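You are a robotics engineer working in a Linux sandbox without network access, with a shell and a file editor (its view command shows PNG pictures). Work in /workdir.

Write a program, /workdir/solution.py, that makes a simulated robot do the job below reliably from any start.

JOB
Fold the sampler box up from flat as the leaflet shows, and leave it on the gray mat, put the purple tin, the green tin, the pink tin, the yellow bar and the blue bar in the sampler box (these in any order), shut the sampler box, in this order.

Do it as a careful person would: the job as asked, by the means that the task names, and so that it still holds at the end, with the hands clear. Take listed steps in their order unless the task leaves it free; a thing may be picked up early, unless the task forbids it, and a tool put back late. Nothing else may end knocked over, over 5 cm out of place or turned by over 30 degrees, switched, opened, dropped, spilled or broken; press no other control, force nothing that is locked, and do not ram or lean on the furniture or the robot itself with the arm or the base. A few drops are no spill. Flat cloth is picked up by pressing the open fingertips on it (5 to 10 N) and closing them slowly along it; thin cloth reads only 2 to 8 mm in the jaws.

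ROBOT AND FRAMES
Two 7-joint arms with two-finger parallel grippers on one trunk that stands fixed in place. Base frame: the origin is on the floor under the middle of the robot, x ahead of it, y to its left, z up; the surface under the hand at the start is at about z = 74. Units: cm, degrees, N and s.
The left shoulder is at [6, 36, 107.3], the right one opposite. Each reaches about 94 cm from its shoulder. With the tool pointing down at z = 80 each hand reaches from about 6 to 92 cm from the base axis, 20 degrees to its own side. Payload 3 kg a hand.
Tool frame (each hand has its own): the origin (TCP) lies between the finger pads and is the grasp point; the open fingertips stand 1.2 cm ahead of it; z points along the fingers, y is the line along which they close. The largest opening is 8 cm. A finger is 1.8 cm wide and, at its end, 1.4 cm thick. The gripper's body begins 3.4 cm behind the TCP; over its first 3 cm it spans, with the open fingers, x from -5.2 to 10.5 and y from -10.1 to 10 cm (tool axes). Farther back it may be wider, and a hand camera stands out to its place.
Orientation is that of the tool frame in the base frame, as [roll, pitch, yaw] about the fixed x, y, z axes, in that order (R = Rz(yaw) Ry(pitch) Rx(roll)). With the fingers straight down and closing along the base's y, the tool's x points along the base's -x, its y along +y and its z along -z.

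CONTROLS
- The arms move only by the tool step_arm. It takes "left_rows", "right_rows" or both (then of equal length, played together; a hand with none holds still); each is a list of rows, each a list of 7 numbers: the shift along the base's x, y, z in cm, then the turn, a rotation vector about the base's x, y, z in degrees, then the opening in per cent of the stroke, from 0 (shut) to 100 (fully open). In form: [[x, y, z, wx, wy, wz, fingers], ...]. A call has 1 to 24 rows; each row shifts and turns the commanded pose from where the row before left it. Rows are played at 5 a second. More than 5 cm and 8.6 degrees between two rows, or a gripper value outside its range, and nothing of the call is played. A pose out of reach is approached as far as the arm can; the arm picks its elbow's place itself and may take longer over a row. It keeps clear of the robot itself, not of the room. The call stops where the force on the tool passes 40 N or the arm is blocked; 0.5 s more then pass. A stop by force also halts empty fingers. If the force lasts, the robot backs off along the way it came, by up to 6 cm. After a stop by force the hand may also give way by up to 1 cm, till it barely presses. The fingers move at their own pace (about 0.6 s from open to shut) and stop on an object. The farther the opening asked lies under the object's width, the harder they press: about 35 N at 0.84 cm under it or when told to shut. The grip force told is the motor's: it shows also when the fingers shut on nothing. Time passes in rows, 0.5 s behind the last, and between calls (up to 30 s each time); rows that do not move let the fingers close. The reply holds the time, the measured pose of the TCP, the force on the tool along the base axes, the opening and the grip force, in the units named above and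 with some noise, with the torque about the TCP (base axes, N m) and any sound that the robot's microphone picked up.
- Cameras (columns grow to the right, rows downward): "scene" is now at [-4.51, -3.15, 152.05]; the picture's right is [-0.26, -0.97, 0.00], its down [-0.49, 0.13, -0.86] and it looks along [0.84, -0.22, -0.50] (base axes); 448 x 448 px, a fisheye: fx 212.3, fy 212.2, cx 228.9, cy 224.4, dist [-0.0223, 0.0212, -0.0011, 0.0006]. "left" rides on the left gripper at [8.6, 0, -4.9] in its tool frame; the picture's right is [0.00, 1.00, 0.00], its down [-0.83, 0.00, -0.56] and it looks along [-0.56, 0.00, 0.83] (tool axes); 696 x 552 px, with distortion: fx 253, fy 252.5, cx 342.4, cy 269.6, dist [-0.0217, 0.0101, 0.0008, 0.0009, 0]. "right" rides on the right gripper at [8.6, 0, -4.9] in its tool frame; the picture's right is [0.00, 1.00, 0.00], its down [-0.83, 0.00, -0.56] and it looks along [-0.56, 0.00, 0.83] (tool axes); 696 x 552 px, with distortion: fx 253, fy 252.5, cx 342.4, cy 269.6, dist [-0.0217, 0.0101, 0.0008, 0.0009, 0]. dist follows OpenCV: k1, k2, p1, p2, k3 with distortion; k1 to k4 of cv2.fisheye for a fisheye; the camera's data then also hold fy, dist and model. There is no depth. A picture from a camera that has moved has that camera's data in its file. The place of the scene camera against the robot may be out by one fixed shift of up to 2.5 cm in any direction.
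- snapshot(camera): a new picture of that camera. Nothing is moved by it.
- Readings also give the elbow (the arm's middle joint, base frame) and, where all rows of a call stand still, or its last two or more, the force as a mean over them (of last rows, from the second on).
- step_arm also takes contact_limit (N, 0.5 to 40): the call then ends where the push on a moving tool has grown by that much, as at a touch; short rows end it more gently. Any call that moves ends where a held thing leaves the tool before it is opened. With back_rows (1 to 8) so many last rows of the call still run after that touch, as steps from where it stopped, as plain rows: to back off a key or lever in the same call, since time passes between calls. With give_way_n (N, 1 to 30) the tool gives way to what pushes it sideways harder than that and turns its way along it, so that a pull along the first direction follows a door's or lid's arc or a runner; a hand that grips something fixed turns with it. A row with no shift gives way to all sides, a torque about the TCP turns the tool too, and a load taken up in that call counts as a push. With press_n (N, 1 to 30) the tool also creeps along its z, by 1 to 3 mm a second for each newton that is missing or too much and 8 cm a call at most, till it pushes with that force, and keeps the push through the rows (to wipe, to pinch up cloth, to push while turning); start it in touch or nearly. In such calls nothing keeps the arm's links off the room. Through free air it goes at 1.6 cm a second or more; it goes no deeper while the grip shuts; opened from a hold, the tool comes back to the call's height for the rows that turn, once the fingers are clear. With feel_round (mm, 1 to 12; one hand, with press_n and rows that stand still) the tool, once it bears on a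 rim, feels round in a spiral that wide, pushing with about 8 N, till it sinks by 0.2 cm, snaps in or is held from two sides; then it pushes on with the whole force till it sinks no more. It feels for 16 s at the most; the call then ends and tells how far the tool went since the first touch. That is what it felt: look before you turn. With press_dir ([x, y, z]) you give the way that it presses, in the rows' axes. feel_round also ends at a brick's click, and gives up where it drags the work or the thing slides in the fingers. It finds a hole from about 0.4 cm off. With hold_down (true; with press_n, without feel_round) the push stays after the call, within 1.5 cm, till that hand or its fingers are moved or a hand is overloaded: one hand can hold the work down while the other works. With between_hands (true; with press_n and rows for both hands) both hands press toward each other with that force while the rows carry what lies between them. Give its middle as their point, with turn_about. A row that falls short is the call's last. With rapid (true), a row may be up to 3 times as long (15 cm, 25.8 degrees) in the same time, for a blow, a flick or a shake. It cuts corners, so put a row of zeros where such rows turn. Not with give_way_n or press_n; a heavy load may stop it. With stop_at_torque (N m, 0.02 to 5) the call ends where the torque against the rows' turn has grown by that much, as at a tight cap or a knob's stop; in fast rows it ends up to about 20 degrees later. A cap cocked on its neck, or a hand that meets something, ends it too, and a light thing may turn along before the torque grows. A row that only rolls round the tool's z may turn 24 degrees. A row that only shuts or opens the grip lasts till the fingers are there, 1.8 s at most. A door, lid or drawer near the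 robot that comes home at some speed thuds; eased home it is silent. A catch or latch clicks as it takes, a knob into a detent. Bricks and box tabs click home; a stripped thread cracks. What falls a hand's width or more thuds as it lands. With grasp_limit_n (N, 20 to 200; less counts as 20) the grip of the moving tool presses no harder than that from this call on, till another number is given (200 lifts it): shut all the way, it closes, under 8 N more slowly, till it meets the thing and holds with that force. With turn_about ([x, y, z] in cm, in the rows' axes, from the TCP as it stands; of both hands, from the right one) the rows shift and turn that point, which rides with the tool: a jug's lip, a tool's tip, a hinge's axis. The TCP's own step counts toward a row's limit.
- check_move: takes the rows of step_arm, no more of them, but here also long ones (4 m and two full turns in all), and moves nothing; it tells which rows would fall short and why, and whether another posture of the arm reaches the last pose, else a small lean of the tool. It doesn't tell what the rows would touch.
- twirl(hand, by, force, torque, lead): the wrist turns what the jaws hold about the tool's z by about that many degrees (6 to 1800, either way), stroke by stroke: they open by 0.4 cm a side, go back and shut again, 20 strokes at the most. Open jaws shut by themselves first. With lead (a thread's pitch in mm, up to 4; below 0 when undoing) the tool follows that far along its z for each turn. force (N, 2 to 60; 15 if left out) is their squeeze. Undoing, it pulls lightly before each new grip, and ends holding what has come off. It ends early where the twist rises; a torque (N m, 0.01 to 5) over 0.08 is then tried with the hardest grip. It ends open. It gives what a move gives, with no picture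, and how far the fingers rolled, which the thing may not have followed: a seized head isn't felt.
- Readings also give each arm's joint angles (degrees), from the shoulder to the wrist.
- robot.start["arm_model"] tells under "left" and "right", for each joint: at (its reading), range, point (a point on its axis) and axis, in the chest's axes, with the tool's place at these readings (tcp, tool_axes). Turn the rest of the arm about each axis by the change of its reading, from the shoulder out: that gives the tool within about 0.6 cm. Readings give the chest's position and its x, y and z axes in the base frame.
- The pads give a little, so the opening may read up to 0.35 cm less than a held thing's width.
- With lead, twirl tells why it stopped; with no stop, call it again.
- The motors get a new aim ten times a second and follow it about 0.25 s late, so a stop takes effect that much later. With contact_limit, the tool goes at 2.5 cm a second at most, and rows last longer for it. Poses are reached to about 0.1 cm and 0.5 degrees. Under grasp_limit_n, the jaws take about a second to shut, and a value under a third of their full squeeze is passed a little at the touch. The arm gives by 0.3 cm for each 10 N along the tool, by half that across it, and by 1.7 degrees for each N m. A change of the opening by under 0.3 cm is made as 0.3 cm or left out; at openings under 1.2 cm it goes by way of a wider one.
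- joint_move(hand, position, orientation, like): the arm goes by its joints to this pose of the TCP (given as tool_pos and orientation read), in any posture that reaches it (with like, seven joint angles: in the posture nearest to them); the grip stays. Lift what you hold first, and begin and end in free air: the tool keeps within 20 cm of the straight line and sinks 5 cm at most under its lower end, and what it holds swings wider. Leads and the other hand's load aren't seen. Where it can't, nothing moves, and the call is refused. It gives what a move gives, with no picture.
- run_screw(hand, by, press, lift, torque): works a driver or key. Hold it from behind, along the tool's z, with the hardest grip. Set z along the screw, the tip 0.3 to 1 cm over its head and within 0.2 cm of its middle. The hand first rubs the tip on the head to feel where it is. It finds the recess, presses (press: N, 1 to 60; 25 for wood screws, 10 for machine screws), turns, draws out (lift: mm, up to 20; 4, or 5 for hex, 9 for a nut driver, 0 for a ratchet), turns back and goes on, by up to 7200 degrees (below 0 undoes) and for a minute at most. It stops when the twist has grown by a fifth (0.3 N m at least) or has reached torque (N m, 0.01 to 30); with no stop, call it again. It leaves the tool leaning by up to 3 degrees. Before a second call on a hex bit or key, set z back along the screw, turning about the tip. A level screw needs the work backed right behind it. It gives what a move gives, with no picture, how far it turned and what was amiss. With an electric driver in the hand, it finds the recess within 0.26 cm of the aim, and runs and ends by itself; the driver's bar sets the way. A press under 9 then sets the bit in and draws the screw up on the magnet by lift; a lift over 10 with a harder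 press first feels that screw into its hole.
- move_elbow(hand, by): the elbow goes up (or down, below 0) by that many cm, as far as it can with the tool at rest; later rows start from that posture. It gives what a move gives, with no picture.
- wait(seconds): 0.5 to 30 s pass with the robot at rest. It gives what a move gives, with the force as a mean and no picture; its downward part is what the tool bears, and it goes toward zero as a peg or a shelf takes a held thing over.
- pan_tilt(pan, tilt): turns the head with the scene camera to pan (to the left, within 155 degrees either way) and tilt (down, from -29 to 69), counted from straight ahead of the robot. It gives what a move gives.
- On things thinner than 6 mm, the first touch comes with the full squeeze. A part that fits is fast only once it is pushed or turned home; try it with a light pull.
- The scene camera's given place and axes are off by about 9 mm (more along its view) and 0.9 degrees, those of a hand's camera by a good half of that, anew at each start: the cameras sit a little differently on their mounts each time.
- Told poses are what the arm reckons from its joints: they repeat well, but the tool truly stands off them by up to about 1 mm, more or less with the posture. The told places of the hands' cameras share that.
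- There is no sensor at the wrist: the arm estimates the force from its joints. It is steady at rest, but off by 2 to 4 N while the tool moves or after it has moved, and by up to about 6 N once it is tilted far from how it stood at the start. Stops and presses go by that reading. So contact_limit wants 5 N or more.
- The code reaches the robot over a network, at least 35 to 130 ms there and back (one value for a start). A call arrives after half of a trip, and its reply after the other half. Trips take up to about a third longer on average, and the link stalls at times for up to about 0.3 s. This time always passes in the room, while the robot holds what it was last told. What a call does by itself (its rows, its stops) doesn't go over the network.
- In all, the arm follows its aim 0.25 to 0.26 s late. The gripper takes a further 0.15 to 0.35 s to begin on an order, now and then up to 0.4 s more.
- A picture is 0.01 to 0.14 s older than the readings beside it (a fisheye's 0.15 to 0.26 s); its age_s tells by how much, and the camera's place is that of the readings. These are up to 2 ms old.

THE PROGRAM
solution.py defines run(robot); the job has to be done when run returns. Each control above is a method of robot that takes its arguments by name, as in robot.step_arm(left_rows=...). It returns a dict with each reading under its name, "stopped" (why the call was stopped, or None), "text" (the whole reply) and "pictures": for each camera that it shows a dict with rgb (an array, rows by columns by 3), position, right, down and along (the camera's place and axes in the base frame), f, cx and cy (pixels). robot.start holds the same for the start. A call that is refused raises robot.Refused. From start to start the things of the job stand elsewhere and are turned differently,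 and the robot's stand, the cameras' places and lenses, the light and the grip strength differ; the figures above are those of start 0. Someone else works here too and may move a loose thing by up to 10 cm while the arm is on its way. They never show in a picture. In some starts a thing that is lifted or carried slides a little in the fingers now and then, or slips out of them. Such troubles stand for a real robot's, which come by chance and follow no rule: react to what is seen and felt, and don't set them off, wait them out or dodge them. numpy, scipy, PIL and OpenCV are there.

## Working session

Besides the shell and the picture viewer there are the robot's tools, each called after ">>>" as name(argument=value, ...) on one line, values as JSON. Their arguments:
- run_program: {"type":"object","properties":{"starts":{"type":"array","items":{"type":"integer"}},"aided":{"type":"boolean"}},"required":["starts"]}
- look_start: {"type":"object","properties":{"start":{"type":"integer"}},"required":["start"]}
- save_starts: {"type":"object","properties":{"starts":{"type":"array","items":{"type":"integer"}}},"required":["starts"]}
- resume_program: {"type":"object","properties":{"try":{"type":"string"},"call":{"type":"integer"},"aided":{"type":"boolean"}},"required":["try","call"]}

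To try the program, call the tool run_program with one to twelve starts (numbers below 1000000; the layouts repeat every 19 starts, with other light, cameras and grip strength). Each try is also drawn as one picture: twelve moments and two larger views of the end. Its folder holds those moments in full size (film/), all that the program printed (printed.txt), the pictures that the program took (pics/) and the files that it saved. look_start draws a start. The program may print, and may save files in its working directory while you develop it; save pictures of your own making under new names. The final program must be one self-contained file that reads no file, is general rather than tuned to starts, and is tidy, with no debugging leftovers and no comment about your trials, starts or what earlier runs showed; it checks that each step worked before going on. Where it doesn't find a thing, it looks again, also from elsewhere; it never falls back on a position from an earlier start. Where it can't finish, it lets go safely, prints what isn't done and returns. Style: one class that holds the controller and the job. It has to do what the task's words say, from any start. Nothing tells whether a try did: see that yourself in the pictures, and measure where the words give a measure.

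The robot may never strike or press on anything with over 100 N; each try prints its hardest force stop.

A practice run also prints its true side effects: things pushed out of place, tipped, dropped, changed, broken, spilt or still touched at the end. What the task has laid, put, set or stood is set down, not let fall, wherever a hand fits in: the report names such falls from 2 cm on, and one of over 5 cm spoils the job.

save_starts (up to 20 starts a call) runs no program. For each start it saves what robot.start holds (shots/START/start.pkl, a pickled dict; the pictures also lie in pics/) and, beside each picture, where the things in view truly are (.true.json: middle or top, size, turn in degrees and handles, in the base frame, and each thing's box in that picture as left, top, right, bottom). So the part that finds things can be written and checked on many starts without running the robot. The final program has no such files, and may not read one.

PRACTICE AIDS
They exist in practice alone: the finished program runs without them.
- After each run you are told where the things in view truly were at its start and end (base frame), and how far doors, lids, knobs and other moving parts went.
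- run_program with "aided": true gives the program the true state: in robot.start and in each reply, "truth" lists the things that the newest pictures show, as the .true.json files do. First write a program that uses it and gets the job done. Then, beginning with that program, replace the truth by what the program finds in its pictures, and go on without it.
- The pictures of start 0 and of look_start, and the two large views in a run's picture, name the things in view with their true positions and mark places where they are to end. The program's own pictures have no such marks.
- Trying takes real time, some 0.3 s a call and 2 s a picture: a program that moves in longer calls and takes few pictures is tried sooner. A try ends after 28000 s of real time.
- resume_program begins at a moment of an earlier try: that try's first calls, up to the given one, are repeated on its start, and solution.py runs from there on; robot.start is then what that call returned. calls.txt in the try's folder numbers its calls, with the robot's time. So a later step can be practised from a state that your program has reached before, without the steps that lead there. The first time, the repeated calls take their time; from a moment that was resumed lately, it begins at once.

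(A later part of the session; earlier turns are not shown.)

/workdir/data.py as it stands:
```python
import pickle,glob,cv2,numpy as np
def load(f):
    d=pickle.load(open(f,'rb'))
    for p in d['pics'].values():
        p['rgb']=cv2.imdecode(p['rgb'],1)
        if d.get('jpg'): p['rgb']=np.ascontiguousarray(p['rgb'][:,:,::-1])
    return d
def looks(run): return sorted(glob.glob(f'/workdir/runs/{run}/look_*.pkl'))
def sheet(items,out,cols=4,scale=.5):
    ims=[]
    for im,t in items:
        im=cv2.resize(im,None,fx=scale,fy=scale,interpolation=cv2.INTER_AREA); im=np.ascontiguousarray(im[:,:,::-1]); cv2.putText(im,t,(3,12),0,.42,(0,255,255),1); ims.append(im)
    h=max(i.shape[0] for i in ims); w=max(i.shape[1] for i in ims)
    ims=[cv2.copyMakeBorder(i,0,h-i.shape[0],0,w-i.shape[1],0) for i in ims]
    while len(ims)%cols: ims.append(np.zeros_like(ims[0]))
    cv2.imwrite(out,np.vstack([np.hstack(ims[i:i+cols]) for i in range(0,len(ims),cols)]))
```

>>> run_program(starts=[210,211,212,213,214,215,216,217,218,219], aided=false)

```text
start 210: the program ran to its end; ended at 677 s after 409 calls; force stops 0; side effects: none; picture: runs/096_start210/film.png
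truly, at the start (base frame, cm): sampler box middle [63.4, -13.1, 74.2], turned -176.0 degrees; gray mat top [62.1, -11.0, 74.0], turned -90.0 degrees; purple tin middle [78.3, 31.3, 75.9], turned -42.0 degrees; sampler box inside top [63.4, -13.3, 74.3], turned -176.0 degrees; green tin middle [72.2, 24.6, 75.9], turned -42.0 degrees; pink tin middle [66.1, 18.0, 75.9], turned -42.0 degrees; yellow bar middle [70.0, 33.5, 75.9], turned -42.0 degrees; blue bar middle [63.2, 26.1, 75.9], turned -42.0 degrees; sampler box right side middle [51.6, -14.0, 74.2], turned to -0.0 degrees (shut 90.0, open 0.0); sampler box right back ear middle [52.4, -24.1, 74.2], turned to 0.0 degrees (shut 90.0, open 0.0); sampler box back wall middle [64.1, -23.3, 74.2], turned to -0.0 degrees (shut 90.0, open 0.0); cream prep board middle [69.5, 27.1, 74.5], turned -42.0 degrees; sampler box right front ear middle [50.9, -3.9, 74.2], turned to -0.0 degrees (shut 90.0, open 0.0); sampler box front wall middle [62.6, -3.0, 74.2], turned to -0.0 degrees (shut 90.0, open 0.0); sampler box right lid wing middle [54.2, -34.2, 74.2], turned to 0.0 degrees (shut 90.0, open 0.0); sampler box wall top middle [62.4, -0.1, 74.2], turned to -0.0 degrees (shut 90.0, open 0.0)
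truly, at the end (base frame, cm): sampler box middle [59.2, -13.3, 74.2], turned 179.0 degrees; sampler box wall top middle [59.4, -6.0, 79.4], turned to 88.0 degrees (shut 90.0, open 0.0); sampler box front wall middle [59.4, -5.7, 76.8], turned to 89.5 degrees (shut 90.0, open 0.0); sampler box lid flap middle [59.3, -6.7, 77.3], turned to 87.8 degrees (shut 90.0, open 0.0); sampler box lid middle [59.2, -13.9, 79.4], turned to 92.0 degrees (shut 90.0, open 0.0); sampler box right lid wing middle [50.5, -13.4, 77.4], turned to 90.4 degrees (shut 90.0, open 0.0); sampler box right side middle [50.1, -13.1, 76.8], turned to 89.2 degrees (shut 90.0, open 0.0); sampler box left side middle [68.4, -13.5, 76.8], turned to 89.2 degrees (shut 90.0, open 0.0); sampler box back wall middle [59.1, -21.0, 76.8], turned to 87.7 degrees (shut 90.0, open 0.0); guest towel middle [79.6, -60.2, 75.9], its own corners [[74.0, -49.3, 74.3], [72.4, -63.2, 75.9], [68.6, -71.2, 74.7], [81.5, -50.6, 79.0]], 33% lying open; cream prep board middle [69.5, 27.1, 74.5], turned -42.0 degrees; box leaflet middle [90.1, -11.0, 87.3], turned -90.0 degrees
truly, parts that move: sampler box right side turns from 90 (shut) to 0 (open) degrees: -0 at the start, -0 to 141.6 on the way, 89.2 at the end; sampler box right back ear turns from 90 (shut) to 0 (open) degrees: 0 at the start, -11.8 to 172 on the way, 89.6 at the end; sampler box back wall turns from 90 (shut) to 0 (open) degrees: -0 at the start, -0.1 to 90.6 on the way, 87.7 at the end; sampler box right front ear turns from 90 (shut) to 0 (open) degrees: -0 at the start, -11.8 to 172 on the way, 89.6 at the end; sampler box front wall turns from 90 (shut) to 0 (open) degrees: -0 at the start, -0 to 90.6 on the way, 89.5 at the end; sampler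 box right lid wing turns from 90 (shut) to 0 (open) degrees: 0 at the start, 0 to 162.1 on the way, 90.4 at the end; sampler box wall top turns from 90 (shut) to 0 (open) degrees: -0 at the start, -0.1 to 95.8 on the way, 88 at the end; sampler box lid flap turns from 90 (shut) to 0 (open) degrees: 0 at the start, 0 to 124.9 on the way, 87.8 at the end
The box is folded, packed and shut.

start 211: the program ran to its end; ended at 684 s after 410 calls; force stops 0; side effects: none; picture: runs/096_start211/film.png
truly, at the start (base frame, cm): sampler box middle [63.7, -1.5, 74.2], turned 172.0 degrees; gray mat top [62.1, -1.0, 74.0], turned -90.0 degrees; purple tin middle [74.1, 40.3, 75.9], turned -54.0 degrees; sampler box inside top [63.7, -1.7, 74.3], turned 172.0 degrees; green tin middle [66.8, 35.0, 75.9], turned -54.0 degrees; pink tin middle [59.6, 29.6, 75.9], turned -54.0 degrees; yellow bar middle [66.4, 44.0, 75.9], turned -54.0 degrees; blue bar middle [58.3, 38.1, 75.9], turned -54.0 degrees; sampler box right side middle [52.1, 0.0, 74.2], turned to -0.0 degrees (shut 90.0, open 0.0); sampler box right front ear middle [53.4, 10.1, 74.2], turned to -0.0 degrees (shut 90.0, open 0.0); sampler box right back ear middle [50.8, -10.0, 74.2], turned to 0.0 degrees (shut 90.0, open 0.0); cream prep board middle [64.6, 37.9, 74.5], turned -54.0 degrees; sampler box front wall middle [65.1, 8.6, 74.2], turned to -0.0 degrees (shut 90.0, open 0.0); sampler box back wall middle [62.4, -11.6, 74.2], turned to -0.0 degrees (shut 90.0, open 0.0); sampler box wall top middle [65.5, 11.5, 74.2], turned to -0.0 degrees (shut 90.0, open 0.0); sampler box inner wall middle [65.8, 14.3, 74.2], turned to -0.0 degrees (shut 90.0, open 0.0)
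truly, at the end (base frame, cm): sampler box wall top middle [58.5, 4.1, 79.4], turned to 88.4 degrees (shut 90.0, open 0.0); sampler box front wall middle [58.5, 4.4, 76.8], turned to 89.5 degrees (shut 90.0, open 0.0); sampler box lid flap middle [58.5, 3.4, 77.3], turned to 87.6 degrees (shut 90.0, open 0.0); sampler box lid middle [58.5, -3.8, 79.4], turned to 92.1 degrees (shut 90.0, open 0.0); sampler box right lid wing middle [49.8, -3.5, 77.4], turned to 89.9 degrees (shut 90.0, open 0.0); sampler box left lid wing middle [67.2, -3.5, 77.4], turned to 90.2 degrees (shut 90.0, open 0.0); sampler box right side middle [49.4, -3.2, 76.8], turned to 89.2 degrees (shut 90.0, open 0.0); sampler box left side middle [67.7, -3.2, 76.8], turned to 89.2 degrees (shut 90.0, open 0.0); sampler box back wall middle [58.5, -10.9, 76.8], turned to 87.6 degrees (shut 90.0, open 0.0); guest towel middle [79.6, -50.2, 75.9], its own corners [[74.0, -39.3, 74.3], [72.4, -53.2, 75.9], [68.6, -61.2, 74.7], [81.5, -40.6, 79.0]], 33% lying open; cream prep board middle [64.6, 37.9, 74.5], turned -54.0 degrees; box leaflet middle [90.1, -1.0, 87.3], turned -90.0 degrees
truly, parts that move: sampler box right side turns from 90 (shut) to 0 (open) degrees: -0 at the start, -0 to 139.2 on the way, 89.2 at the end; sampler box right front ear turns from 90 (shut) to 0 (open) degrees: -0 at the start, -6.7 to 172 on the way, 89.6 at the end; sampler box right back ear turns from 90 (shut) to 0 (open) degrees: 0 at the start, -6.6 to 172 on the way, 89.5 at the end; sampler box front wall turns from 90 (shut) to 0 (open) degrees: -0 at the start, -0 to 90.6 on the way, 89.5 at the end; sampler box back wall turns from 90 (shut) to 0 (open) degrees: -0 at the start, -0.1 to 90.6 on the way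, 87.6 at the end; sampler box wall top turns from 90 (shut) to 0 (open) degrees: -0 at the start, -0.1 to 99.4 on the way, 88.4 at the end; sampler box inner wall turns from 90 (shut) to 0 (open) degrees: -0 at the start, -0.1 to 107.9 on the way, 90.8 at the end; sampler box lid flap turns from 90 (shut) to 0 (open) degrees: 0 at the start, 0 to 121.7 on the way, 87.6 at the end
The box is folded, packed and shut.

start 212: the program ran to its end; ended at 688 s after 409 calls; force stops 1, the hardest at 40 N; side effects: none; picture: runs/096_start212/film.png
truly, at the start (base frame, cm): sampler box middle [52.3, -12.8, 74.2], turned -179.0 degrees; gray mat top [52.1, -6.0, 74.0], turned -90.0 degrees; purple tin middle [62.1, 22.3, 75.9], turned -172.0 degrees; sampler box inside top [52.3, -12.9, 74.3], turned -179.0 degrees; green tin middle [60.9, 31.2, 75.9], turned -172.0 degrees; pink tin middle [59.6, 40.1, 75.9], turned -172.0 degrees; yellow bar middle [69.1, 27.3, 75.9], turned -172.0 degrees; blue bar middle [67.7, 37.2, 75.9], turned -172.0 degrees; sampler box front wall middle [52.1, -2.6, 74.2], turned to -0.0 degrees (shut 90.0, open 0.0); sampler box wall top middle [52.1, 0.3, 74.2], turned to -0.0 degrees (shut 90.0, open 0.0); sampler box right front ear middle [40.4, -2.8, 74.2], turned to -0.0 degrees (shut 90.0, open 0.0); sampler box inner wall middle [52.0, 3.2, 74.2], turned to -0.0 degrees (shut 90.0, open 0.0); sampler box right side middle [40.5, -13.0, 74.2], turned to -0.0 degrees (shut 90.0, open 0.0); sampler box left front ear middle [63.8, -2.4, 74.2], turned to -0.0 degrees (shut 90.0, open 0.0); sampler box left side middle [64.0, -12.6, 74.2], turned to -0.0 degrees (shut 90.0, open 0.0); sampler box back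 wall middle [52.5, -23.0, 74.2], turned to -0.0 degrees (shut 90.0, open 0.0)
truly, at the end (base frame, cm): sampler box wall top middle [53.8, -0.2, 79.4], turned to 88.1 degrees (shut 90.0, open 0.0); sampler box lid flap middle [53.8, -0.9, 77.4], turned to 88.0 degrees (shut 90.0, open 0.0); sampler box front wall middle [53.7, 0.1, 76.8], turned to 89.5 degrees (shut 90.0, open 0.0); sampler box lid middle [54.3, -8.1, 79.5], turned to 91.7 degrees (shut 90.0, open 0.0); sampler box left lid wing middle [63.0, -7.1, 77.5], turned to 90.1 degrees (shut 90.0, open 0.0); sampler box right side middle [45.1, -8.1, 76.8], turned to 89.2 degrees (shut 90.0, open 0.0); sampler box left side middle [63.4, -6.8, 76.8], turned to 89.2 degrees (shut 90.0, open 0.0); guest towel middle [69.6, -55.3, 75.9], its own corners [[64.0, -44.4, 74.3], [62.4, -58.2, 75.9], [58.6, -66.2, 74.7], [71.4, -45.6, 79.0]], 33% lying open; sampler box back wall middle [54.8, -15.1, 76.8], turned to 87.6 degrees (shut 90.0, open 0.0); box leaflet middle [80.1, -6.0, 87.3], turned -90.0 degrees; cream prep board middle [64.5, 31.7, 74.5], turned -172.0 degrees
truly, parts that move: sampler box front wall turns from 90 (shut) to 0 (open) degrees: -0 at the start, -0 to 90.5 on the way, 89.5 at the end; sampler box wall top turns from 90 (shut) to 0 (open) degrees: -0 at the start, -0.1 to 98.2 on the way, 88.1 at the end; sampler box right front ear turns from 90 (shut) to 0 (open) degrees: -0 at the start, -8.1 to 172 on the way, 89.6 at the end; sampler box inner wall turns from 90 (shut) to 0 (open) degrees: -0 at the start, -0 to 107.4 on the way, 91.1 at the end; sampler box right side turns from 90 (shut) to 0 (open) degrees: -0 at the start, -0 to 139.9 on the way, 89.2 at the end; sampler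 box left front ear turns from 90 (shut) to 0 (open) degrees: -0 at the start, -9.7 to 172 on the way, 89.6 at the end; sampler box left side turns from 90 (shut) to 0 (open) degrees: -0 at the start, -0 to 140.6 on the way, 89.2 at the end; sampler box back wall turns from 90 (shut) to 0 (open) degrees: -0 at the start, -0.1 to 90.6 on the way, 87.6 at the end
fold the near wing: stopped in row 15 (right hand): the force on the tool changed by as much as was asked; the commanded pose now lies on the row's line, as far along as the tool got
The box is folded, packed and shut.

start 213: the program ran to its end; ended at 652 s after 393 calls; force stops 2, the hardest at 40 N; side effects: none; picture: runs/096_start213/film.png
truly, at the start (base frame, cm): sampler box middle [51.2, -7.2, 74.2], turned 152.0 degrees; gray mat top [52.1, -1.0, 74.0], turned -90.0 degrees; purple tin middle [51.0, 32.4, 75.9], turned 132.0 degrees; sampler box inside top [51.1, -7.3, 74.3], turned 152.0 degrees; green tin middle [57.7, 38.4, 75.9], turned 132.0 degrees; pink tin middle [64.5, 44.3, 75.9], turned 132.0 degrees; yellow bar middle [59.1, 29.4, 75.9], turned 132.0 degrees; blue bar middle [66.5, 36.0, 75.9], turned 132.0 degrees; box leaflet middle [80.1, -1.0, 87.3], turned -90.0 degrees; sampler box left side middle [61.6, -12.6, 74.2], turned to -0.0 degrees (shut 90.0, open 0.0); sampler box left front ear middle [66.3, -3.6, 74.2], turned to -0.0 degrees (shut 90.0, open 0.0); sampler box left back ear middle [56.9, -21.6, 74.2], turned to 0.0 degrees (shut 90.0, open 0.0); sampler box front wall middle [55.9, 1.9, 74.2], turned to -0.0 degrees (shut 90.0, open 0.0); sampler box back wall middle [46.5, -16.2, 74.2], turned to -0.0 degrees (shut 90.0, open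 0.0); cream prep board middle [60.2, 35.6, 74.5], turned 132.0 degrees; sampler box wall top middle [57.3, 4.4, 74.2], turned to -0.0 degrees (shut 90.0, open 0.0)
truly, at the end (base frame, cm): sampler box wall top middle [54.6, 3.6, 79.4], turned to 88.4 degrees (shut 90.0, open 0.0); sampler box lid flap middle [54.6, 2.9, 77.4], turned to 88.1 degrees (shut 90.0, open 0.0); sampler box front wall middle [54.6, 3.9, 76.8], turned to 89.5 degrees (shut 90.0, open 0.0); sampler box lid middle [54.8, -4.3, 79.5], turned to 91.6 degrees (shut 90.0, open 0.0); sampler box right lid wing middle [46.0, -4.1, 77.5], turned to 89.6 degrees (shut 90.0, open 0.0); sampler box right side middle [45.6, -3.9, 76.8], turned to 89.2 degrees (shut 90.0, open 0.0); sampler box left side middle [63.9, -3.5, 76.8], turned to 89.2 degrees (shut 90.0, open 0.0); guest towel middle [69.6, -50.3, 75.9], its own corners [[64.0, -39.4, 74.3], [62.4, -53.2, 75.9], [58.6, -61.2, 74.7], [71.4, -40.6, 79.0]], 33% lying open; sampler box back wall middle [54.9, -11.3, 76.8], turned to 87.6 degrees (shut 90.0, open 0.0); box leaflet middle [80.1, -1.0, 87.3], turned -90.0 degrees; cream prep board middle [60.2, 35.6, 74.5], turned 132.0 degrees
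truly, parts that move: sampler box left side turns from 90 (shut) to 0 (open) degrees: -0 at the start, -0 to 141.5 on the way, 89.2 at the end; sampler box left front ear turns from 90 (shut) to 0 (open) degrees: -0 at the start, -11.4 to 172 on the way, 89.6 at the end; sampler box left back ear turns from 90 (shut) to 0 (open) degrees: 0 at the start, -11.4 to 172 on the way, 89.5 at the end; sampler box front wall turns from 90 (shut) to 0 (open) degrees: -0 at the start, -0 to 90.5 on the way, 89.5 at the end; sampler box back wall turns from 90 (shut) to 0 (open) degrees: -0 at the start, -0.1 to 90.6 on the way, 87.6 at the end; sampler box wall top turns from 90 (shut) to 0 (open) degrees: -0 at the start, -0.1 to 98.1 on the way, 88.4 at the end; sampler box left lid wing turns from 90 (shut) to 0 (open) degrees: 0 at the start, 0 to 167.7 on the way, 94.2 at the end; sampler box lid flap turns from 90 (shut) to 0 (open) degrees: 0 at the start, 0 to 121.5 on the way, 88.1 at the end
The box is folded, packed and shut.

start 214: the program ran to its end; ended at 634 s after 390 calls; force stops 0; side effects: none; picture: runs/096_start214/film.png
truly, at the start (base frame, cm): sampler box middle [56.4, -6.2, 74.2], turned -155.0 degrees; gray mat top [62.1, -11.0, 74.0], turned -90.0 degrees; purple tin middle [63.0, 32.2, 75.9], turned 75.0 degrees; sampler box inside top [56.4, -6.4, 74.3], turned -155.0 degrees; green tin middle [71.7, 29.8, 75.9], turned 75.0 degrees; pink tin middle [80.4, 27.5, 75.9], turned 75.0 degrees; yellow bar middle [64.9, 23.8, 75.9], turned 75.0 degrees; blue bar middle [74.6, 21.2, 75.9], turned 75.0 degrees; sampler box right back ear middle [50.0, -20.4, 74.2], turned to 0.0 degrees (shut 90.0, open 0.0); sampler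 box back wall middle [60.7, -15.5, 74.2], turned to -0.0 degrees (shut 90.0, open 0.0); sampler box right side middle [45.7, -11.2, 74.2], turned to 0.0 degrees (shut 90.0, open 0.0); sampler box right lid wing middle [55.3, -29.2, 74.2], turned to 0.0 degrees (shut 90.0, open 0.0); sampler box lid middle [64.8, -24.3, 74.2], turned to 0.0 degrees (shut 90.0, open 0.0); cream prep board middle [70.8, 26.3, 74.5], turned 75.0 degrees; sampler box left back ear middle [71.3, -10.4, 74.2], turned to 0.0 degrees (shut 90.0, open 0.0); sampler box right front ear middle [41.4, -2.0, 74.2], turned to -0.0 degrees (shut 90.0, open 0.0)
truly, at the end (base frame, cm): sampler box middle [57.9, -13.2, 74.2], turned 179.0 degrees; sampler box wall top middle [58.0, -5.9, 79.4], turned to 87.8 degrees (shut 90.0, open 0.0); sampler box front wall middle [58.0, -5.7, 76.8], turned to 89.5 degrees (shut 90.0, open 0.0); sampler box lid flap middle [58.0, -6.7, 77.3], turned to 88.0 degrees (shut 90.0, open 0.0); sampler box lid middle [57.9, -13.9, 79.4], turned to 91.8 degrees (shut 90.0, open 0.0); sampler box right lid wing middle [49.2, -13.4, 77.4], turned to 89.5 degrees (shut 90.0, open 0.0); sampler box left lid wing middle [66.6, -13.6, 77.4], turned to 90.7 degrees (shut 90.0, open 0.0); sampler box right side middle [48.8, -13.1, 76.8], turned to 89.2 degrees (shut 90.0, open 0.0); sampler box left side middle [67.1, -13.4, 76.8], turned to 89.2 degrees (shut 90.0, open 0.0); sampler box back wall middle [57.8, -20.9, 76.8], turned to 87.9 degrees (shut 90.0, open 0.0); guest towel middle [79.6, -60.3, 75.9], its own corners [[74.0, -49.4, 74.3], [72.4, -63.2, 75.9], [68.6, -71.2, 74.7], [81.4, -50.6, 79.0]], 33% lying open; cream prep board middle [70.8, 26.3, 74.5],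 turned 75.0 degrees; box leaflet middle [90.1, -11.0, 87.3], turned -90.0 degrees
truly, parts that move: sampler box right back ear turns from 90 (shut) to 0 (open) degrees: 0 at the start, -13.8 to 172 on the way, 91.9 at the end; sampler box back wall turns from 90 (shut) to 0 (open) degrees: -0 at the start, -0.1 to 90.6 on the way, 87.9 at the end; sampler box right side turns from 90 (shut) to 0 (open) degrees: 0 at the start, 0 to 142.6 on the way, 89.2 at the end; sampler box right lid wing turns from 90 (shut) to 0 (open) degrees: 0 at the start, 0 to 160 on the way, 89.5 at the end; sampler box lid turns from 90 (shut) to 0 (open) degrees: 0 at the start, -0.6 to 91.8 on the way, 91.8 at the end; sampler box left back ear turns from 90 (shut) to 0 (open) degrees: 0 at the start, -11 to 172 on the way, 91.9 at the end; sampler box right front ear turns from 90 (shut) to 0 (open) degrees: -0 at the start, -13.8 to 172 on the way, 89.6 at the end; sampler box lid flap turns from 90 (shut) to 0 (open) degrees: 0 at the start, 0 to 124.8 on the way, 88 at the end
The box is folded, packed and shut.

start 215: the program ran to its end; ended at 667 s after 416 calls; force stops 0; side effects: none; picture: runs/096_start215/film.png
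truly, at the start (base frame, cm): sampler box middle [60.6, -7.9, 74.2], turned 153.0 degrees; gray mat top [62.1, -6.0, 74.0], turned -90.0 degrees; purple tin middle [67.1, 24.2, 75.9], turned 172.0 degrees; sampler box inside top [60.5, -8.0, 74.3], turned 153.0 degrees; green tin middle [68.3, 33.2, 75.9], turned 172.0 degrees; pink tin middle [69.6, 42.1, 75.9], turned 172.0 degrees; yellow bar middle [75.2, 27.2, 75.9], turned 172.0 degrees; blue bar middle [76.5, 37.1, 75.9], turned 172.0 degrees; sampler box back wall middle [56.0, -17.0, 74.2], turned to -0.0 degrees (shut 90.0, open 0.0); sampler box left side middle [71.1, -13.1, 74.2], turned to -0.0 degrees (shut 90.0, open 0.0); sampler box left back ear middle [66.5, -22.2, 74.2], turned to 0.0 degrees (shut 90.0, open 0.0); sampler box front wall middle [65.1, 1.3, 74.2], turned to -0.0 degrees (shut 90.0, open 0.0); sampler box right side middle [50.0, -2.6, 74.2], turned to 0.0 degrees (shut 90.0, open 0.0); sampler box right back ear middle [45.5, -11.7, 74.2], turned to 0.0 degrees (shut 90.0, open 0.0); sampler box left front ear middle [75.6, -4.0, 74.2], turned to -0.0 degrees (shut 90.0, open 0.0); sampler box wall top middle [66.4, 3.9, 74.2], turned to -0.0 degrees (shut 90.0, open 0.0)
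truly, at the end (base frame, cm): sampler box wall top middle [58.4, -1.2, 79.4], turned to 87.6 degrees (shut 90.0, open 0.0); sampler box lid flap middle [58.4, -2.0, 77.3], turned to 87.8 degrees (shut 90.0, open 0.0); sampler box front wall middle [58.4, -1.0, 76.8], turned to 89.5 degrees (shut 90.0, open 0.0); sampler box inner wall middle [58.4, -1.6, 76.8], turned to 91.6 degrees (shut 90.0, open 0.0); sampler box lid middle [58.6, -9.2, 79.5], turned to 91.9 degrees (shut 90.0, open 0.0); sampler box left lid wing middle [67.3, -8.7, 77.4], turned to 90.2 degrees (shut 90.0, open 0.0); sampler box right lid wing middle [49.8, -9.0, 77.4], turned to 90.1 degrees (shut 90.0, open 0.0); sampler box left side middle [67.7, -8.4, 76.8], turned to 89.2 degrees (shut 90.0, open 0.0); sampler box right side middle [49.4, -8.7, 76.8], turned to 89.2 degrees (shut 90.0, open 0.0); sampler box back wall middle [58.7, -16.2, 76.8], turned to 87.6 degrees (shut 90.0, open 0.0); guest towel middle [79.6, -55.3, 75.9], its own corners [[74.0, -44.4, 74.3], [72.4, -58.2, 75.9], [68.6, -66.2, 74.7], [81.4, -45.6, 79.0]], 33% lying open; box leaflet middle [90.1, -6.0, 87.3], turned -90.0 degrees; cream prep board middle [72.0, 32.6, 74.5], turned 172.0 degrees
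truly, parts that move: sampler box back wall turns from 90 (shut) to 0 (open) degrees: -0 at the start, -0.4 to 90.6 on the way, 87.6 at the end; sampler box left side turns from 90 (shut) to 0 (open) degrees: -0 at the start, -0 to 140.9 on the way, 89.2 at the end; sampler box left back ear turns from 90 (shut) to 0 (open) degrees: 0 at the start, -10.3 to 172 on the way, 89.5 at the end; sampler box front wall turns from 90 (shut) to 0 (open) degrees: -0 at the start, -0 to 90.5 on the way, 89.5 at the end; sampler box right side turns from 90 (shut) to 0 (open) degrees: 0 at the start, 0 to 141.8 on the way, 89.2 at the end; sampler box right back ear turns from 90 (shut) to 0 (open) degrees: 0 at the start, -12 to 172 on the way, 89.5 at the end; sampler box left front ear turns from 90 (shut) to 0 (open) degrees: -0 at the start, -10.3 to 172 on the way, 89.6 at the end; sampler box wall top turns from 90 (shut) to 0 (open) degrees: -0 at the start, -0.1 to 97.7 on the way, 87.6 at the end
pack the pink tin: the fingers did not get down beside the pink tin
The box is folded, packed and shut.

start 216: the program ran to its end; ended at 726 s after 426 calls; force stops 0; side effects: none; picture: runs/096_start216/film.png
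truly, at the start (base frame, cm): sampler box middle [57.2, -8.2, 74.2], turned -160.0 degrees; gray mat top [62.1, -11.0, 74.0], turned -90.0 degrees; purple tin middle [64.5, 22.4, 75.9], turned -104.0 degrees; sampler box inside top [57.3, -8.3, 74.3], turned -160.0 degrees; green tin middle [55.8, 24.6, 75.9], turned -104.0 degrees; pink tin middle [47.1, 26.8, 75.9], turned -104.0 degrees; yellow bar middle [62.5, 30.8, 75.9], turned -104.0 degrees; blue bar middle [52.8, 33.2, 75.9], turned -104.0 degrees; cream prep board middle [56.7, 28.2, 74.5], turned -104.0 degrees; sampler box back wall middle [60.6, -17.8, 74.2], turned to -0.0 degrees (shut 90.0, open 0.0); sampler box left back ear middle [71.7, -13.8, 74.2], turned to 0.0 degrees (shut 90.0, open 0.0); sampler box left side middle [68.3, -4.3, 74.2], turned to 0.0 degrees (shut 90.0, open 0.0); sampler box lid middle [63.9, -27.0, 74.2], turned to 0.0 degrees (shut 90.0, open 0.0); sampler box right back ear middle [49.5, -21.7, 74.2], turned to 0.0 degrees (shut 90.0, open 0.0); sampler box right side middle [46.1, -12.1, 74.2], turned to 0.0 degrees (shut 90.0, open 0.0); sampler box left lid wing middle [74.1, -23.7, 74.2], turned to 0.0 degrees (shut 90.0, open 0.0)
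truly, at the end (base frame, cm): sampler box middle [58.2, -13.1, 74.2], turned -179.0 degrees; sampler box wall top middle [58.1, -5.8, 79.4], turned to 88.1 degrees (shut 90.0, open 0.0); sampler box front wall middle [58.1, -5.5, 76.8], turned to 89.5 degrees (shut 90.0, open 0.0); sampler box lid flap middle [58.1, -6.5, 77.3], turned to 88.4 degrees (shut 90.0, open 0.0); sampler box lid middle [58.2, -13.7, 79.4], turned to 91.4 degrees (shut 90.0, open 0.0); sampler box right lid wing middle [49.5, -13.5, 77.4], turned to 89.7 degrees (shut 90.0, open 0.0); sampler box right side middle [49.0, -13.2, 76.8], turned to 89.2 degrees (shut 90.0, open 0.0); sampler box left side middle [67.4, -13.0, 76.8], turned to 89.2 degrees (shut 90.0, open 0.0); sampler box back wall middle [58.3, -20.8, 76.8], turned to 88.2 degrees (shut 90.0, open 0.0); guest towel middle [79.6, -60.3, 75.9], its own corners [[74.0, -49.4, 74.3], [72.4, -63.2, 75.9], [68.6, -71.2, 74.7], [81.4, -50.6, 79.0]], 33% lying open; cream prep board middle [56.7, 28.2, 74.5], turned -104.0 degrees; box leaflet middle [90.1, -11.0, 87.3], turned -90.0 degrees
truly, parts that move: sampler box back wall turns from 90 (shut) to 0 (open) degrees: -0 at the start, -0.2 to 90.6 on the way, 88.2 at the end; sampler box left back ear turns from 90 (shut) to 0 (open) degrees: 0 at the start, -8.5 to 170.1 on the way, 94.8 at the end; sampler box left side turns from 90 (shut) to 0 (open) degrees: 0 at the start, 0 to 140.1 on the way, 89.2 at the end; sampler box lid turns from 90 (shut) to 0 (open) degrees: 0 at the start, -0.4 to 91.4 on the way, 91.4 at the end; sampler box right back ear turns from 90 (shut) to 0 (open) degrees: 0 at the start, -13.2 to 172 on the way, 94.8 at the end; sampler box right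 side turns from 90 (shut) to 0 (open) degrees: 0 at the start, 0 to 142.3 on the way, 89.2 at the end; sampler box left lid wing turns from 90 (shut) to 0 (open) degrees: 0 at the start, 0 to 161.7 on the way, 90.7 at the end; sampler box right lid wing turns from 90 (shut) to 0 (open) degrees: 0 at the start, 0 to 160 on the way, 89.7 at the end
The box is folded, packed and shut.

start 217: the program ran to its end; ended at 747 s after 454 calls; force stops 0; side effects: none; picture: runs/096_start217/film.png
truly, at the start (base frame, cm): sampler box middle [58.5, -7.8, 74.2], turned 173.0 degrees; gray mat top [57.1, -6.0, 74.0], turned -90.0 degrees; purple tin middle [58.8, 23.8, 75.9], turned -125.0 degrees; sampler box inside top [58.5, -7.9, 74.3], turned 173.0 degrees; green tin middle [51.4, 28.9, 75.9], turned -125.0 degrees; pink tin middle [44.1, 34.1, 75.9], turned -125.0 degrees; yellow bar middle [59.9, 32.3, 75.9], turned -125.0 degrees; blue bar middle [51.7, 38.0, 75.9], turned -125.0 degrees; cream prep board middle [53.6, 32.0, 74.5], turned -125.0 degrees; sampler box right side middle [46.8, -6.5, 74.2], turned to -0.0 degrees (shut 90.0, open 0.0); sampler box right front ear middle [48.0, 3.7, 74.2], turned to -0.0 degrees (shut 90.0, open 0.0); sampler box right back ear middle [45.7, -16.5, 74.2], turned to 0.0 degrees (shut 90.0, open 0.0); sampler box front wall middle [59.6, 2.3, 74.2], turned to -0.0 degrees (shut 90.0, open 0.0); sampler box wall top middle [60.0, 5.2, 74.2], turned to -0.0 degrees (shut 90.0, open 0.0); sampler box back wall middle [57.3, -17.9, 74.2], turned to -0.0 degrees (shut 90.0, open 0.0); sampler box inner wall middle [60.3, 8.1, 74.2], turned to -0.0 degrees (shut 90.0, open 0.0)
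truly, at the end (base frame, cm): sampler box wall top middle [58.3, -0.4, 79.4], turned to 87.8 degrees (shut 90.0, open 0.0); sampler box lid flap middle [58.3, -1.1, 77.4], turned to 88.1 degrees (shut 90.0, open 0.0); sampler box front wall middle [58.3, -0.1, 76.8], turned to 89.5 degrees (shut 90.0, open 0.0); sampler box lid middle [58.5, -8.3, 79.5], turned to 91.6 degrees (shut 90.0, open 0.0); sampler box right lid wing middle [49.8, -8.2, 77.5], turned to 90.1 degrees (shut 90.0, open 0.0); sampler box right side middle [49.4, -8.0, 76.8], turned to 89.2 degrees (shut 90.0, open 0.0); sampler box left side middle [67.7, -7.3, 76.8], turned to 89.2 degrees (shut 90.0, open 0.0); sampler box back wall middle [58.8, -15.3, 76.8], turned to 87.8 degrees (shut 90.0, open 0.0); guest towel middle [74.6, -55.3, 75.9], its own corners [[69.0, -44.4, 74.3], [67.4, -58.2, 75.9], [63.6, -66.2, 74.7], [76.4, -45.6, 79.0]], 33% lying open; box leaflet middle [85.1, -6.0, 87.3], turned -90.0 degrees; cream prep board middle [53.6, 32.0, 74.5], turned -125.0 degrees
truly, parts that move: sampler box right side turns from 90 (shut) to 0 (open) degrees: -0 at the start, -0 to 143.2 on the way, 89.2 at the end; sampler box right front ear turns from 90 (shut) to 0 (open) degrees: -0 at the start, -15 to 172 on the way, 89.6 at the end; sampler box right back ear turns from 90 (shut) to 0 (open) degrees: 0 at the start, -14.9 to 172 on the way, 91 at the end; sampler box front wall turns from 90 (shut) to 0 (open) degrees: -0 at the start, -0 to 90.6 on the way, 89.5 at the end; sampler box wall top turns from 90 (shut) to 0 (open) degrees: -0 at the start, -0.1 to 98 on the way, 87.8 at the end; sampler box back wall turns from 90 (shut) to 0 (open) degrees: -0 at the start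, -0.1 to 90.6 on the way, 87.8 at the end; sampler box inner wall turns from 90 (shut) to 0 (open) degrees: -0 at the start, -0 to 106.9 on the way, 91.4 at the end; sampler box lid flap turns from 90 (shut) to 0 (open) degrees: 0 at the start, 0 to 125.1 on the way, 88.1 at the end
pack the yellow bar: stopped in row 9 (left hand): the held thing left the tool; the commanded pose is now the measured one
pack the yellow bar: the fingers missed the yellow bar
The box is folded, packed and shut.

start 218: the program ran to its end; ended at 676 s after 409 calls; force stops 0; side effects: none; picture: runs/096_start218/film.png
truly, at the start (base frame, cm): sampler box middle [55.9, -10.7, 74.2], turned -165.0 degrees; gray mat top [62.1, -11.0, 74.0], turned -90.0 degrees; purple tin middle [68.4, 33.4, 75.9], turned -27.0 degrees; sampler box inside top [56.0, -10.8, 74.3], turned -165.0 degrees; green tin middle [64.2, 25.4, 75.9], turned -27.0 degrees; pink tin middle [60.1, 17.4, 75.9], turned -27.0 degrees; yellow bar middle [59.8, 33.3, 75.9], turned -27.0 degrees; blue bar middle [55.2, 24.4, 75.9], turned -27.0 degrees; sampler box back wall middle [58.5, -20.5, 74.2], turned to -0.0 degrees (shut 90.0, open 0.0); sampler box left side middle [67.3, -7.7, 74.2], turned to -0.0 degrees (shut 90.0, open 0.0); sampler box left back ear middle [69.8, -17.5, 74.2], turned to 0.0 degrees (shut 90.0, open 0.0); sampler box front wall middle [53.4, -0.8, 74.2], turned to -0.0 degrees (shut 90.0, open 0.0); sampler box right side middle [44.5, -13.6, 74.2], turned to 0.0 degrees (shut 90.0, open 0.0); sampler box right back ear middle [47.1, -23.4, 74.2], turned to 0.0 degrees (shut 90.0, open 0.0); sampler box lid middle [60.9, -30.0, 74.2], turned to 0.0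 degrees (shut 90.0, open 0.0); sampler box left front ear middle [64.7, 2.1, 74.2], turned to -0.0 degrees (shut 90.0, open 0.0)
truly, at the end (base frame, cm): sampler box wall top middle [58.7, -6.1, 79.4], turned to 87.4 degrees (shut 90.0, open 0.0); sampler box lid flap middle [58.7, -6.8, 77.4], turned to 88.3 degrees (shut 90.0, open 0.0); sampler box front wall middle [58.7, -5.8, 76.8], turned to 89.5 degrees (shut 90.0, open 0.0); sampler box inner wall middle [58.7, -6.4, 76.8], turned to 91.8 degrees (shut 90.0, open 0.0); sampler box lid middle [58.6, -14.0, 79.5], turned to 91.4 degrees (shut 90.0, open 0.0); sampler box right lid wing middle [49.9, -13.5, 77.5], turned to 90.0 degrees (shut 90.0, open 0.0); sampler box left lid wing middle [67.3, -13.7, 77.5], turned to 90.2 degrees (shut 90.0, open 0.0); sampler box right side middle [49.4, -13.2, 76.8], turned to 89.2 degrees (shut 90.0, open 0.0); sampler box left side middle [67.8, -13.5, 76.8], turned to 89.2 degrees (shut 90.0, open 0.0); sampler box back wall middle [58.5, -21.0, 76.8], turned to 87.8 degrees (shut 90.0, open 0.0); guest towel middle [79.6, -60.3, 75.9], its own corners [[74.0, -49.4, 74.3], [72.4, -63.2, 75.9], [68.6, -71.2, 74.7], [81.4, -50.6, 79.0]], 33% lying open; cream prep board middle [61.0, 27.1, 74.5], turned -27.0 degrees; box leaflet middle [90.1, -11.0, 87.3], turned -90.0 degrees
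truly, parts that move: sampler box back wall turns from 90 (shut) to 0 (open) degrees: -0 at the start, -0.1 to 90.6 on the way, 87.8 at the end; sampler box left side turns from 90 (shut) to 0 (open) degrees: -0 at the start, -0 to 139.8 on the way, 89.2 at the end; sampler box left back ear turns from 90 (shut) to 0 (open) degrees: 0 at the start, -8 to 172 on the way, 91.7 at the end; sampler box front wall turns from 90 (shut) to 0 (open) degrees: -0 at the start, -0 to 90.5 on the way, 89.5 at the end; sampler box right side turns from 90 (shut) to 0 (open) degrees: 0 at the start, 0 to 143 on the way, 89.2 at the end; sampler box right back ear turns from 90 (shut) to 0 (open) degrees: 0 at the start, -14.5 to 172 on the way, 91.7 at the end; sampler box lid turns from 90 (shut) to 0 (open) degrees: 0 at the start, -0.3 to 91.4 on the way, 91.4 at the end; sampler box left front ear turns from 90 (shut) to 0 (open) degrees: -0 at the start, -8.1 to 172 on the way, 89.6 at the end
fold the flap: stopped in row 16 (right hand): the force on the tool changed by as much as was asked; the commanded pose now lies on the row's line, as far along as the tool got
The box is folded, packed and shut.

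start 219: the program ran to its end; ended at 620 s after 384 calls; force stops 0; side effects: none; picture: runs/096_start219/film.png
truly, at the start (base frame, cm): sampler box middle [58.9, -17.3, 74.2], turned -155.0 degrees; gray mat top [62.1, -11.0, 74.0], turned -90.0 degrees; purple tin middle [63.0, 24.7, 75.9], turned 111.0 degrees; sampler box inside top [58.9, -17.5, 74.3], turned -155.0 degrees; green tin middle [71.4, 27.9, 75.9], turned 111.0 degrees; pink tin middle [79.8, 31.2, 75.9], turned 111.0 degrees; yellow bar middle [69.5, 19.0, 75.9], turned 111.0 degrees; blue bar middle [78.8, 22.7, 75.9], turned 111.0 degrees; sampler box right side middle [48.2, -22.3, 74.2], turned to -0.0 degrees (shut 90.0, open 0.0); sampler box right front ear middle [43.9, -13.1, 74.2], turned to -0.0 degrees (shut 90.0, open 0.0); sampler box front wall middle [54.5, -8.1, 74.2], turned to -0.0 degrees (shut 90.0, open 0.0); sampler box wall top middle [53.3, -5.5, 74.2], turned to -0.0 degrees (shut 90.0, open 0.0); sampler box inner wall middle [52.1, -2.9, 74.2], turned to -0.0 degrees (shut 90.0, open 0.0); sampler box right back ear middle [52.5, -31.5, 74.2], turned to 0.0 degrees (shut 90.0, open 0.0); cream prep board middle [72.8, 24.5, 74.5], turned 111.0 degrees; sampler box back wall middle [63.2, -26.6, 74.2], turned to -0.0 degrees (shut 90.0, open 0.0)
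truly, at the end (base frame, cm): sampler box wall top middle [57.3, -6.6, 79.4], turned to 88.9 degrees (shut 90.0, open 0.0); sampler box front wall middle [57.3, -6.3, 76.8], turned to 89.5 degrees (shut 90.0, open 0.0); sampler box lid flap middle [57.3, -7.3, 77.2], turned to 87.4 degrees (shut 90.0, open 0.0); sampler box inner wall middle [57.3, -6.9, 76.8], turned to 90.3 degrees (shut 90.0, open 0.0); sampler box lid middle [57.5, -14.5, 79.4], turned to 92.4 degrees (shut 90.0, open 0.0); sampler box right lid wing middle [48.8, -14.4, 77.4], turned to 89.8 degrees (shut 90.0, open 0.0); sampler box left lid wing middle [66.2, -13.9, 77.4], turned to 90.6 degrees (shut 90.0, open 0.0); sampler box right side middle [48.3, -14.1, 76.8], turned to 89.3 degrees (shut 90.0, open 0.0); sampler box left side middle [66.7, -13.6, 76.8], turned to 89.3 degrees (shut 90.0, open 0.0); sampler box back wall middle [57.7, -21.5, 76.8], turned to 87.7 degrees (shut 90.0, open 0.0); guest towel middle [79.6, -60.3, 75.9], its own corners [[74.0, -49.4, 74.3], [72.4, -63.2, 75.9], [68.6, -71.2, 74.7], [81.4, -50.6, 79.0]], 33% lying open; cream prep board middle [72.8, 24.5, 74.5], turned 111.0 degrees; box leaflet middle [90.1, -11.0, 87.3], turned -90.0 degrees
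truly, parts that move: sampler box right side turns from 90 (shut) to 0 (open) degrees: -0 at the start, -0 to 141.4 on the way, 89.3 at the end; sampler box right front ear turns from 90 (shut) to 0 (open) degrees: -0 at the start, -11.2 to 172 on the way, 89.6 at the end; sampler box front wall turns from 90 (shut) to 0 (open) degrees: -0 at the start, -0 to 90.6 on the way, 89.5 at the end; sampler box wall top turns from 90 (shut) to 0 (open) degrees: -0 at the start, -0.1 to 99 on the way, 88.9 at the end; sampler box inner wall turns from 90 (shut) to 0 (open) degrees: -0 at the start, -0 to 107.3 on the way, 90.3 at the end; sampler box right back ear turns from 90 (shut) to 0 (open) degrees: 0 at the start, -11.2 to 172 on the way, 89.5 at the end; sampler box back wall turns from 90 (shut) to 0 (open) degrees: -0 at the start, -0.8 to 90.5 on the way, 87.7 at the end; sampler box right lid wing turns from 90 (shut) to 0 (open) degrees: 0 at the start, 0 to 160.8 on the way, 89.8 at the end
The box is folded, packed and shut.
```

```bash
cd /workdir && cmp solution.py final_096.py && cmp solution.py runs/096_start219/solution.py && echo "solution.py = tested file"
python3 - <<'EOF'
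import glob,os,cv2,numpy as np
from data import sheet
from PIL import Image
A=[];B=[]
for n in range(210,220):
    fs=sorted(glob.glob(f'runs/096_start{n}/pics/*_left.png'))
    im=lambda f:np.array(Image.open(f).convert('RGB'))
    A.append((im(fs[-4])[90:520,110:590],f'{n} {os.path.basename(fs[-4])}')); B.append((im(fs[-1])[40:470,110:590],f'{n} {os.path.basename(fs[-1])}'))
sheet(A,'pics/contents_096.png',5,.75); sheet(B,'pics/shut_096.png',5,.75)
EOF
```

```text
solution.py = tested file
```

View /workdir/pics/contents_096.png

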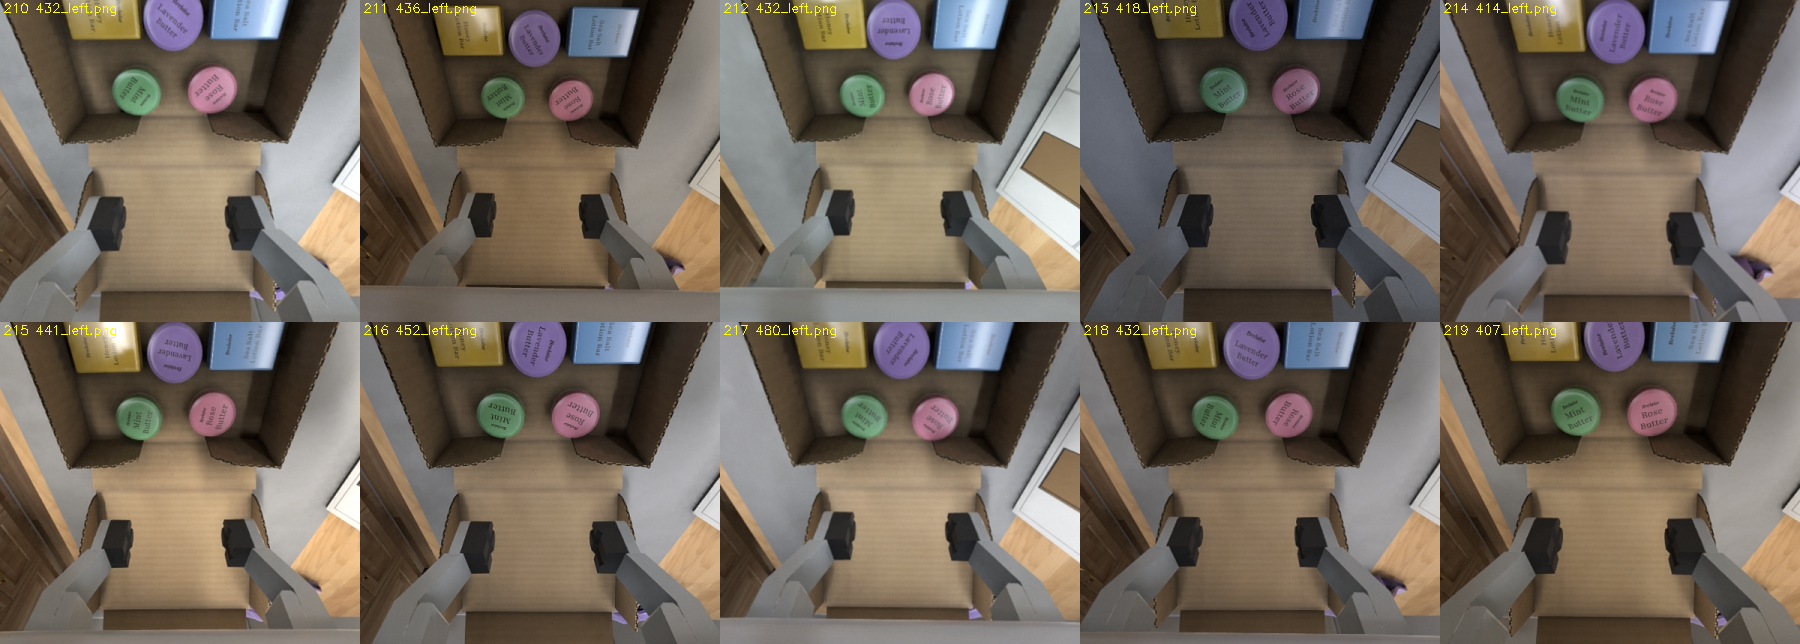

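View /workdir/pics/shut_096.png

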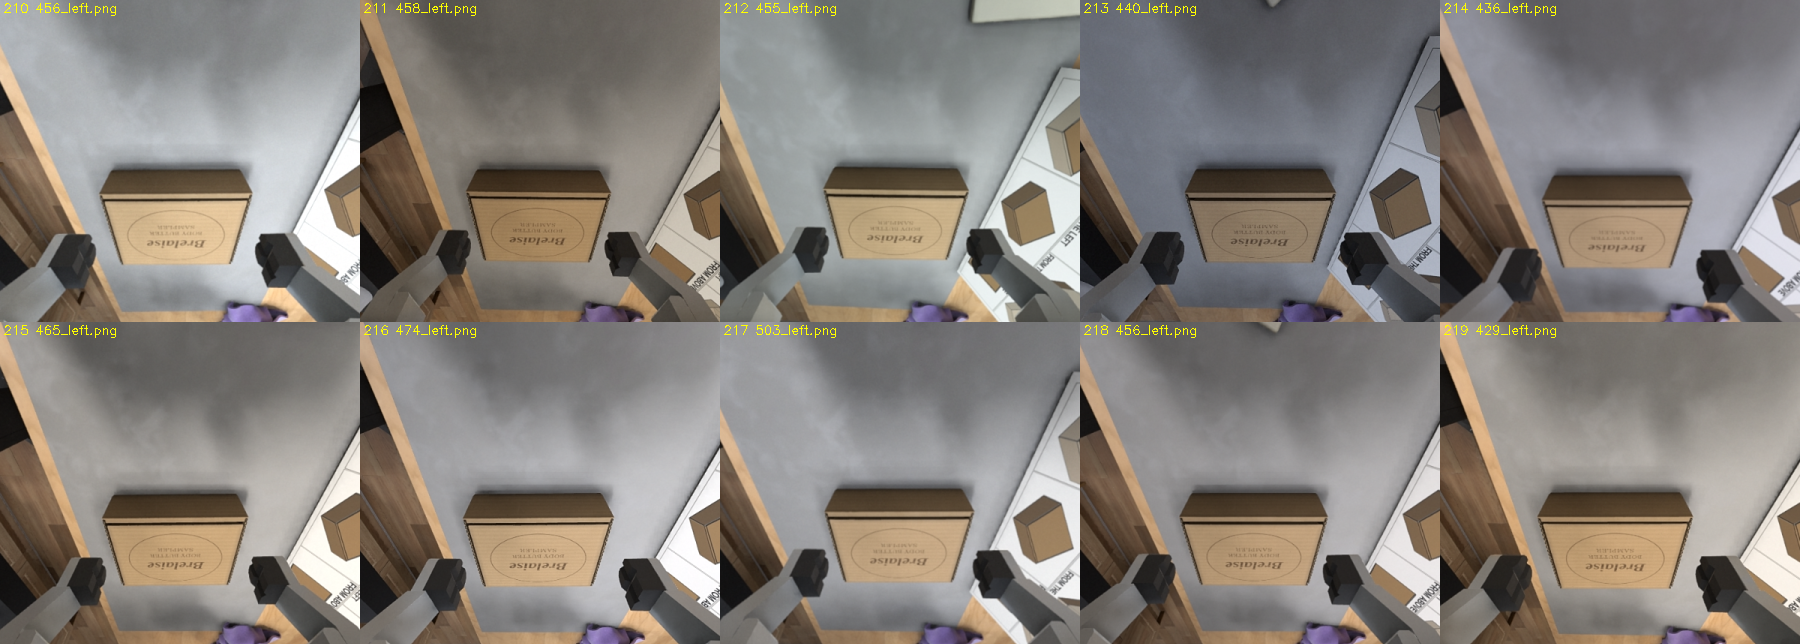

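```bash
cd /workdir && cmp solution.py final_096.py && echo same && python3 -m py_compile solution.py && echo compiles && wc -l solution.py && grep -n "^class \|^def \|^import \|^from " solution.py && grep -n "open(\|truth\|pickle\|imwrite\|np.load\|np.save" solution.py | head
```

```text
same
compiles
1256 solution.py
6:import re
7:from itertools import combinations_with_replacement, product
8:from operator import itemgetter
10:import cv2
11:import numpy as np
12:from scipy import ndimage
13:from scipy.optimize import least_squares
14:from scipy.spatial.transform import Rotation
43:def sin(degrees):
47:def cos(degrees):
51:def wrap(degrees, about=0.0):
55:def turn(axis, degrees=1.0):
59:def blank_panels():
88:def outline_marks():
102:def panel_chart():
151:class BoxPacker:
1255:def run(robot):
```

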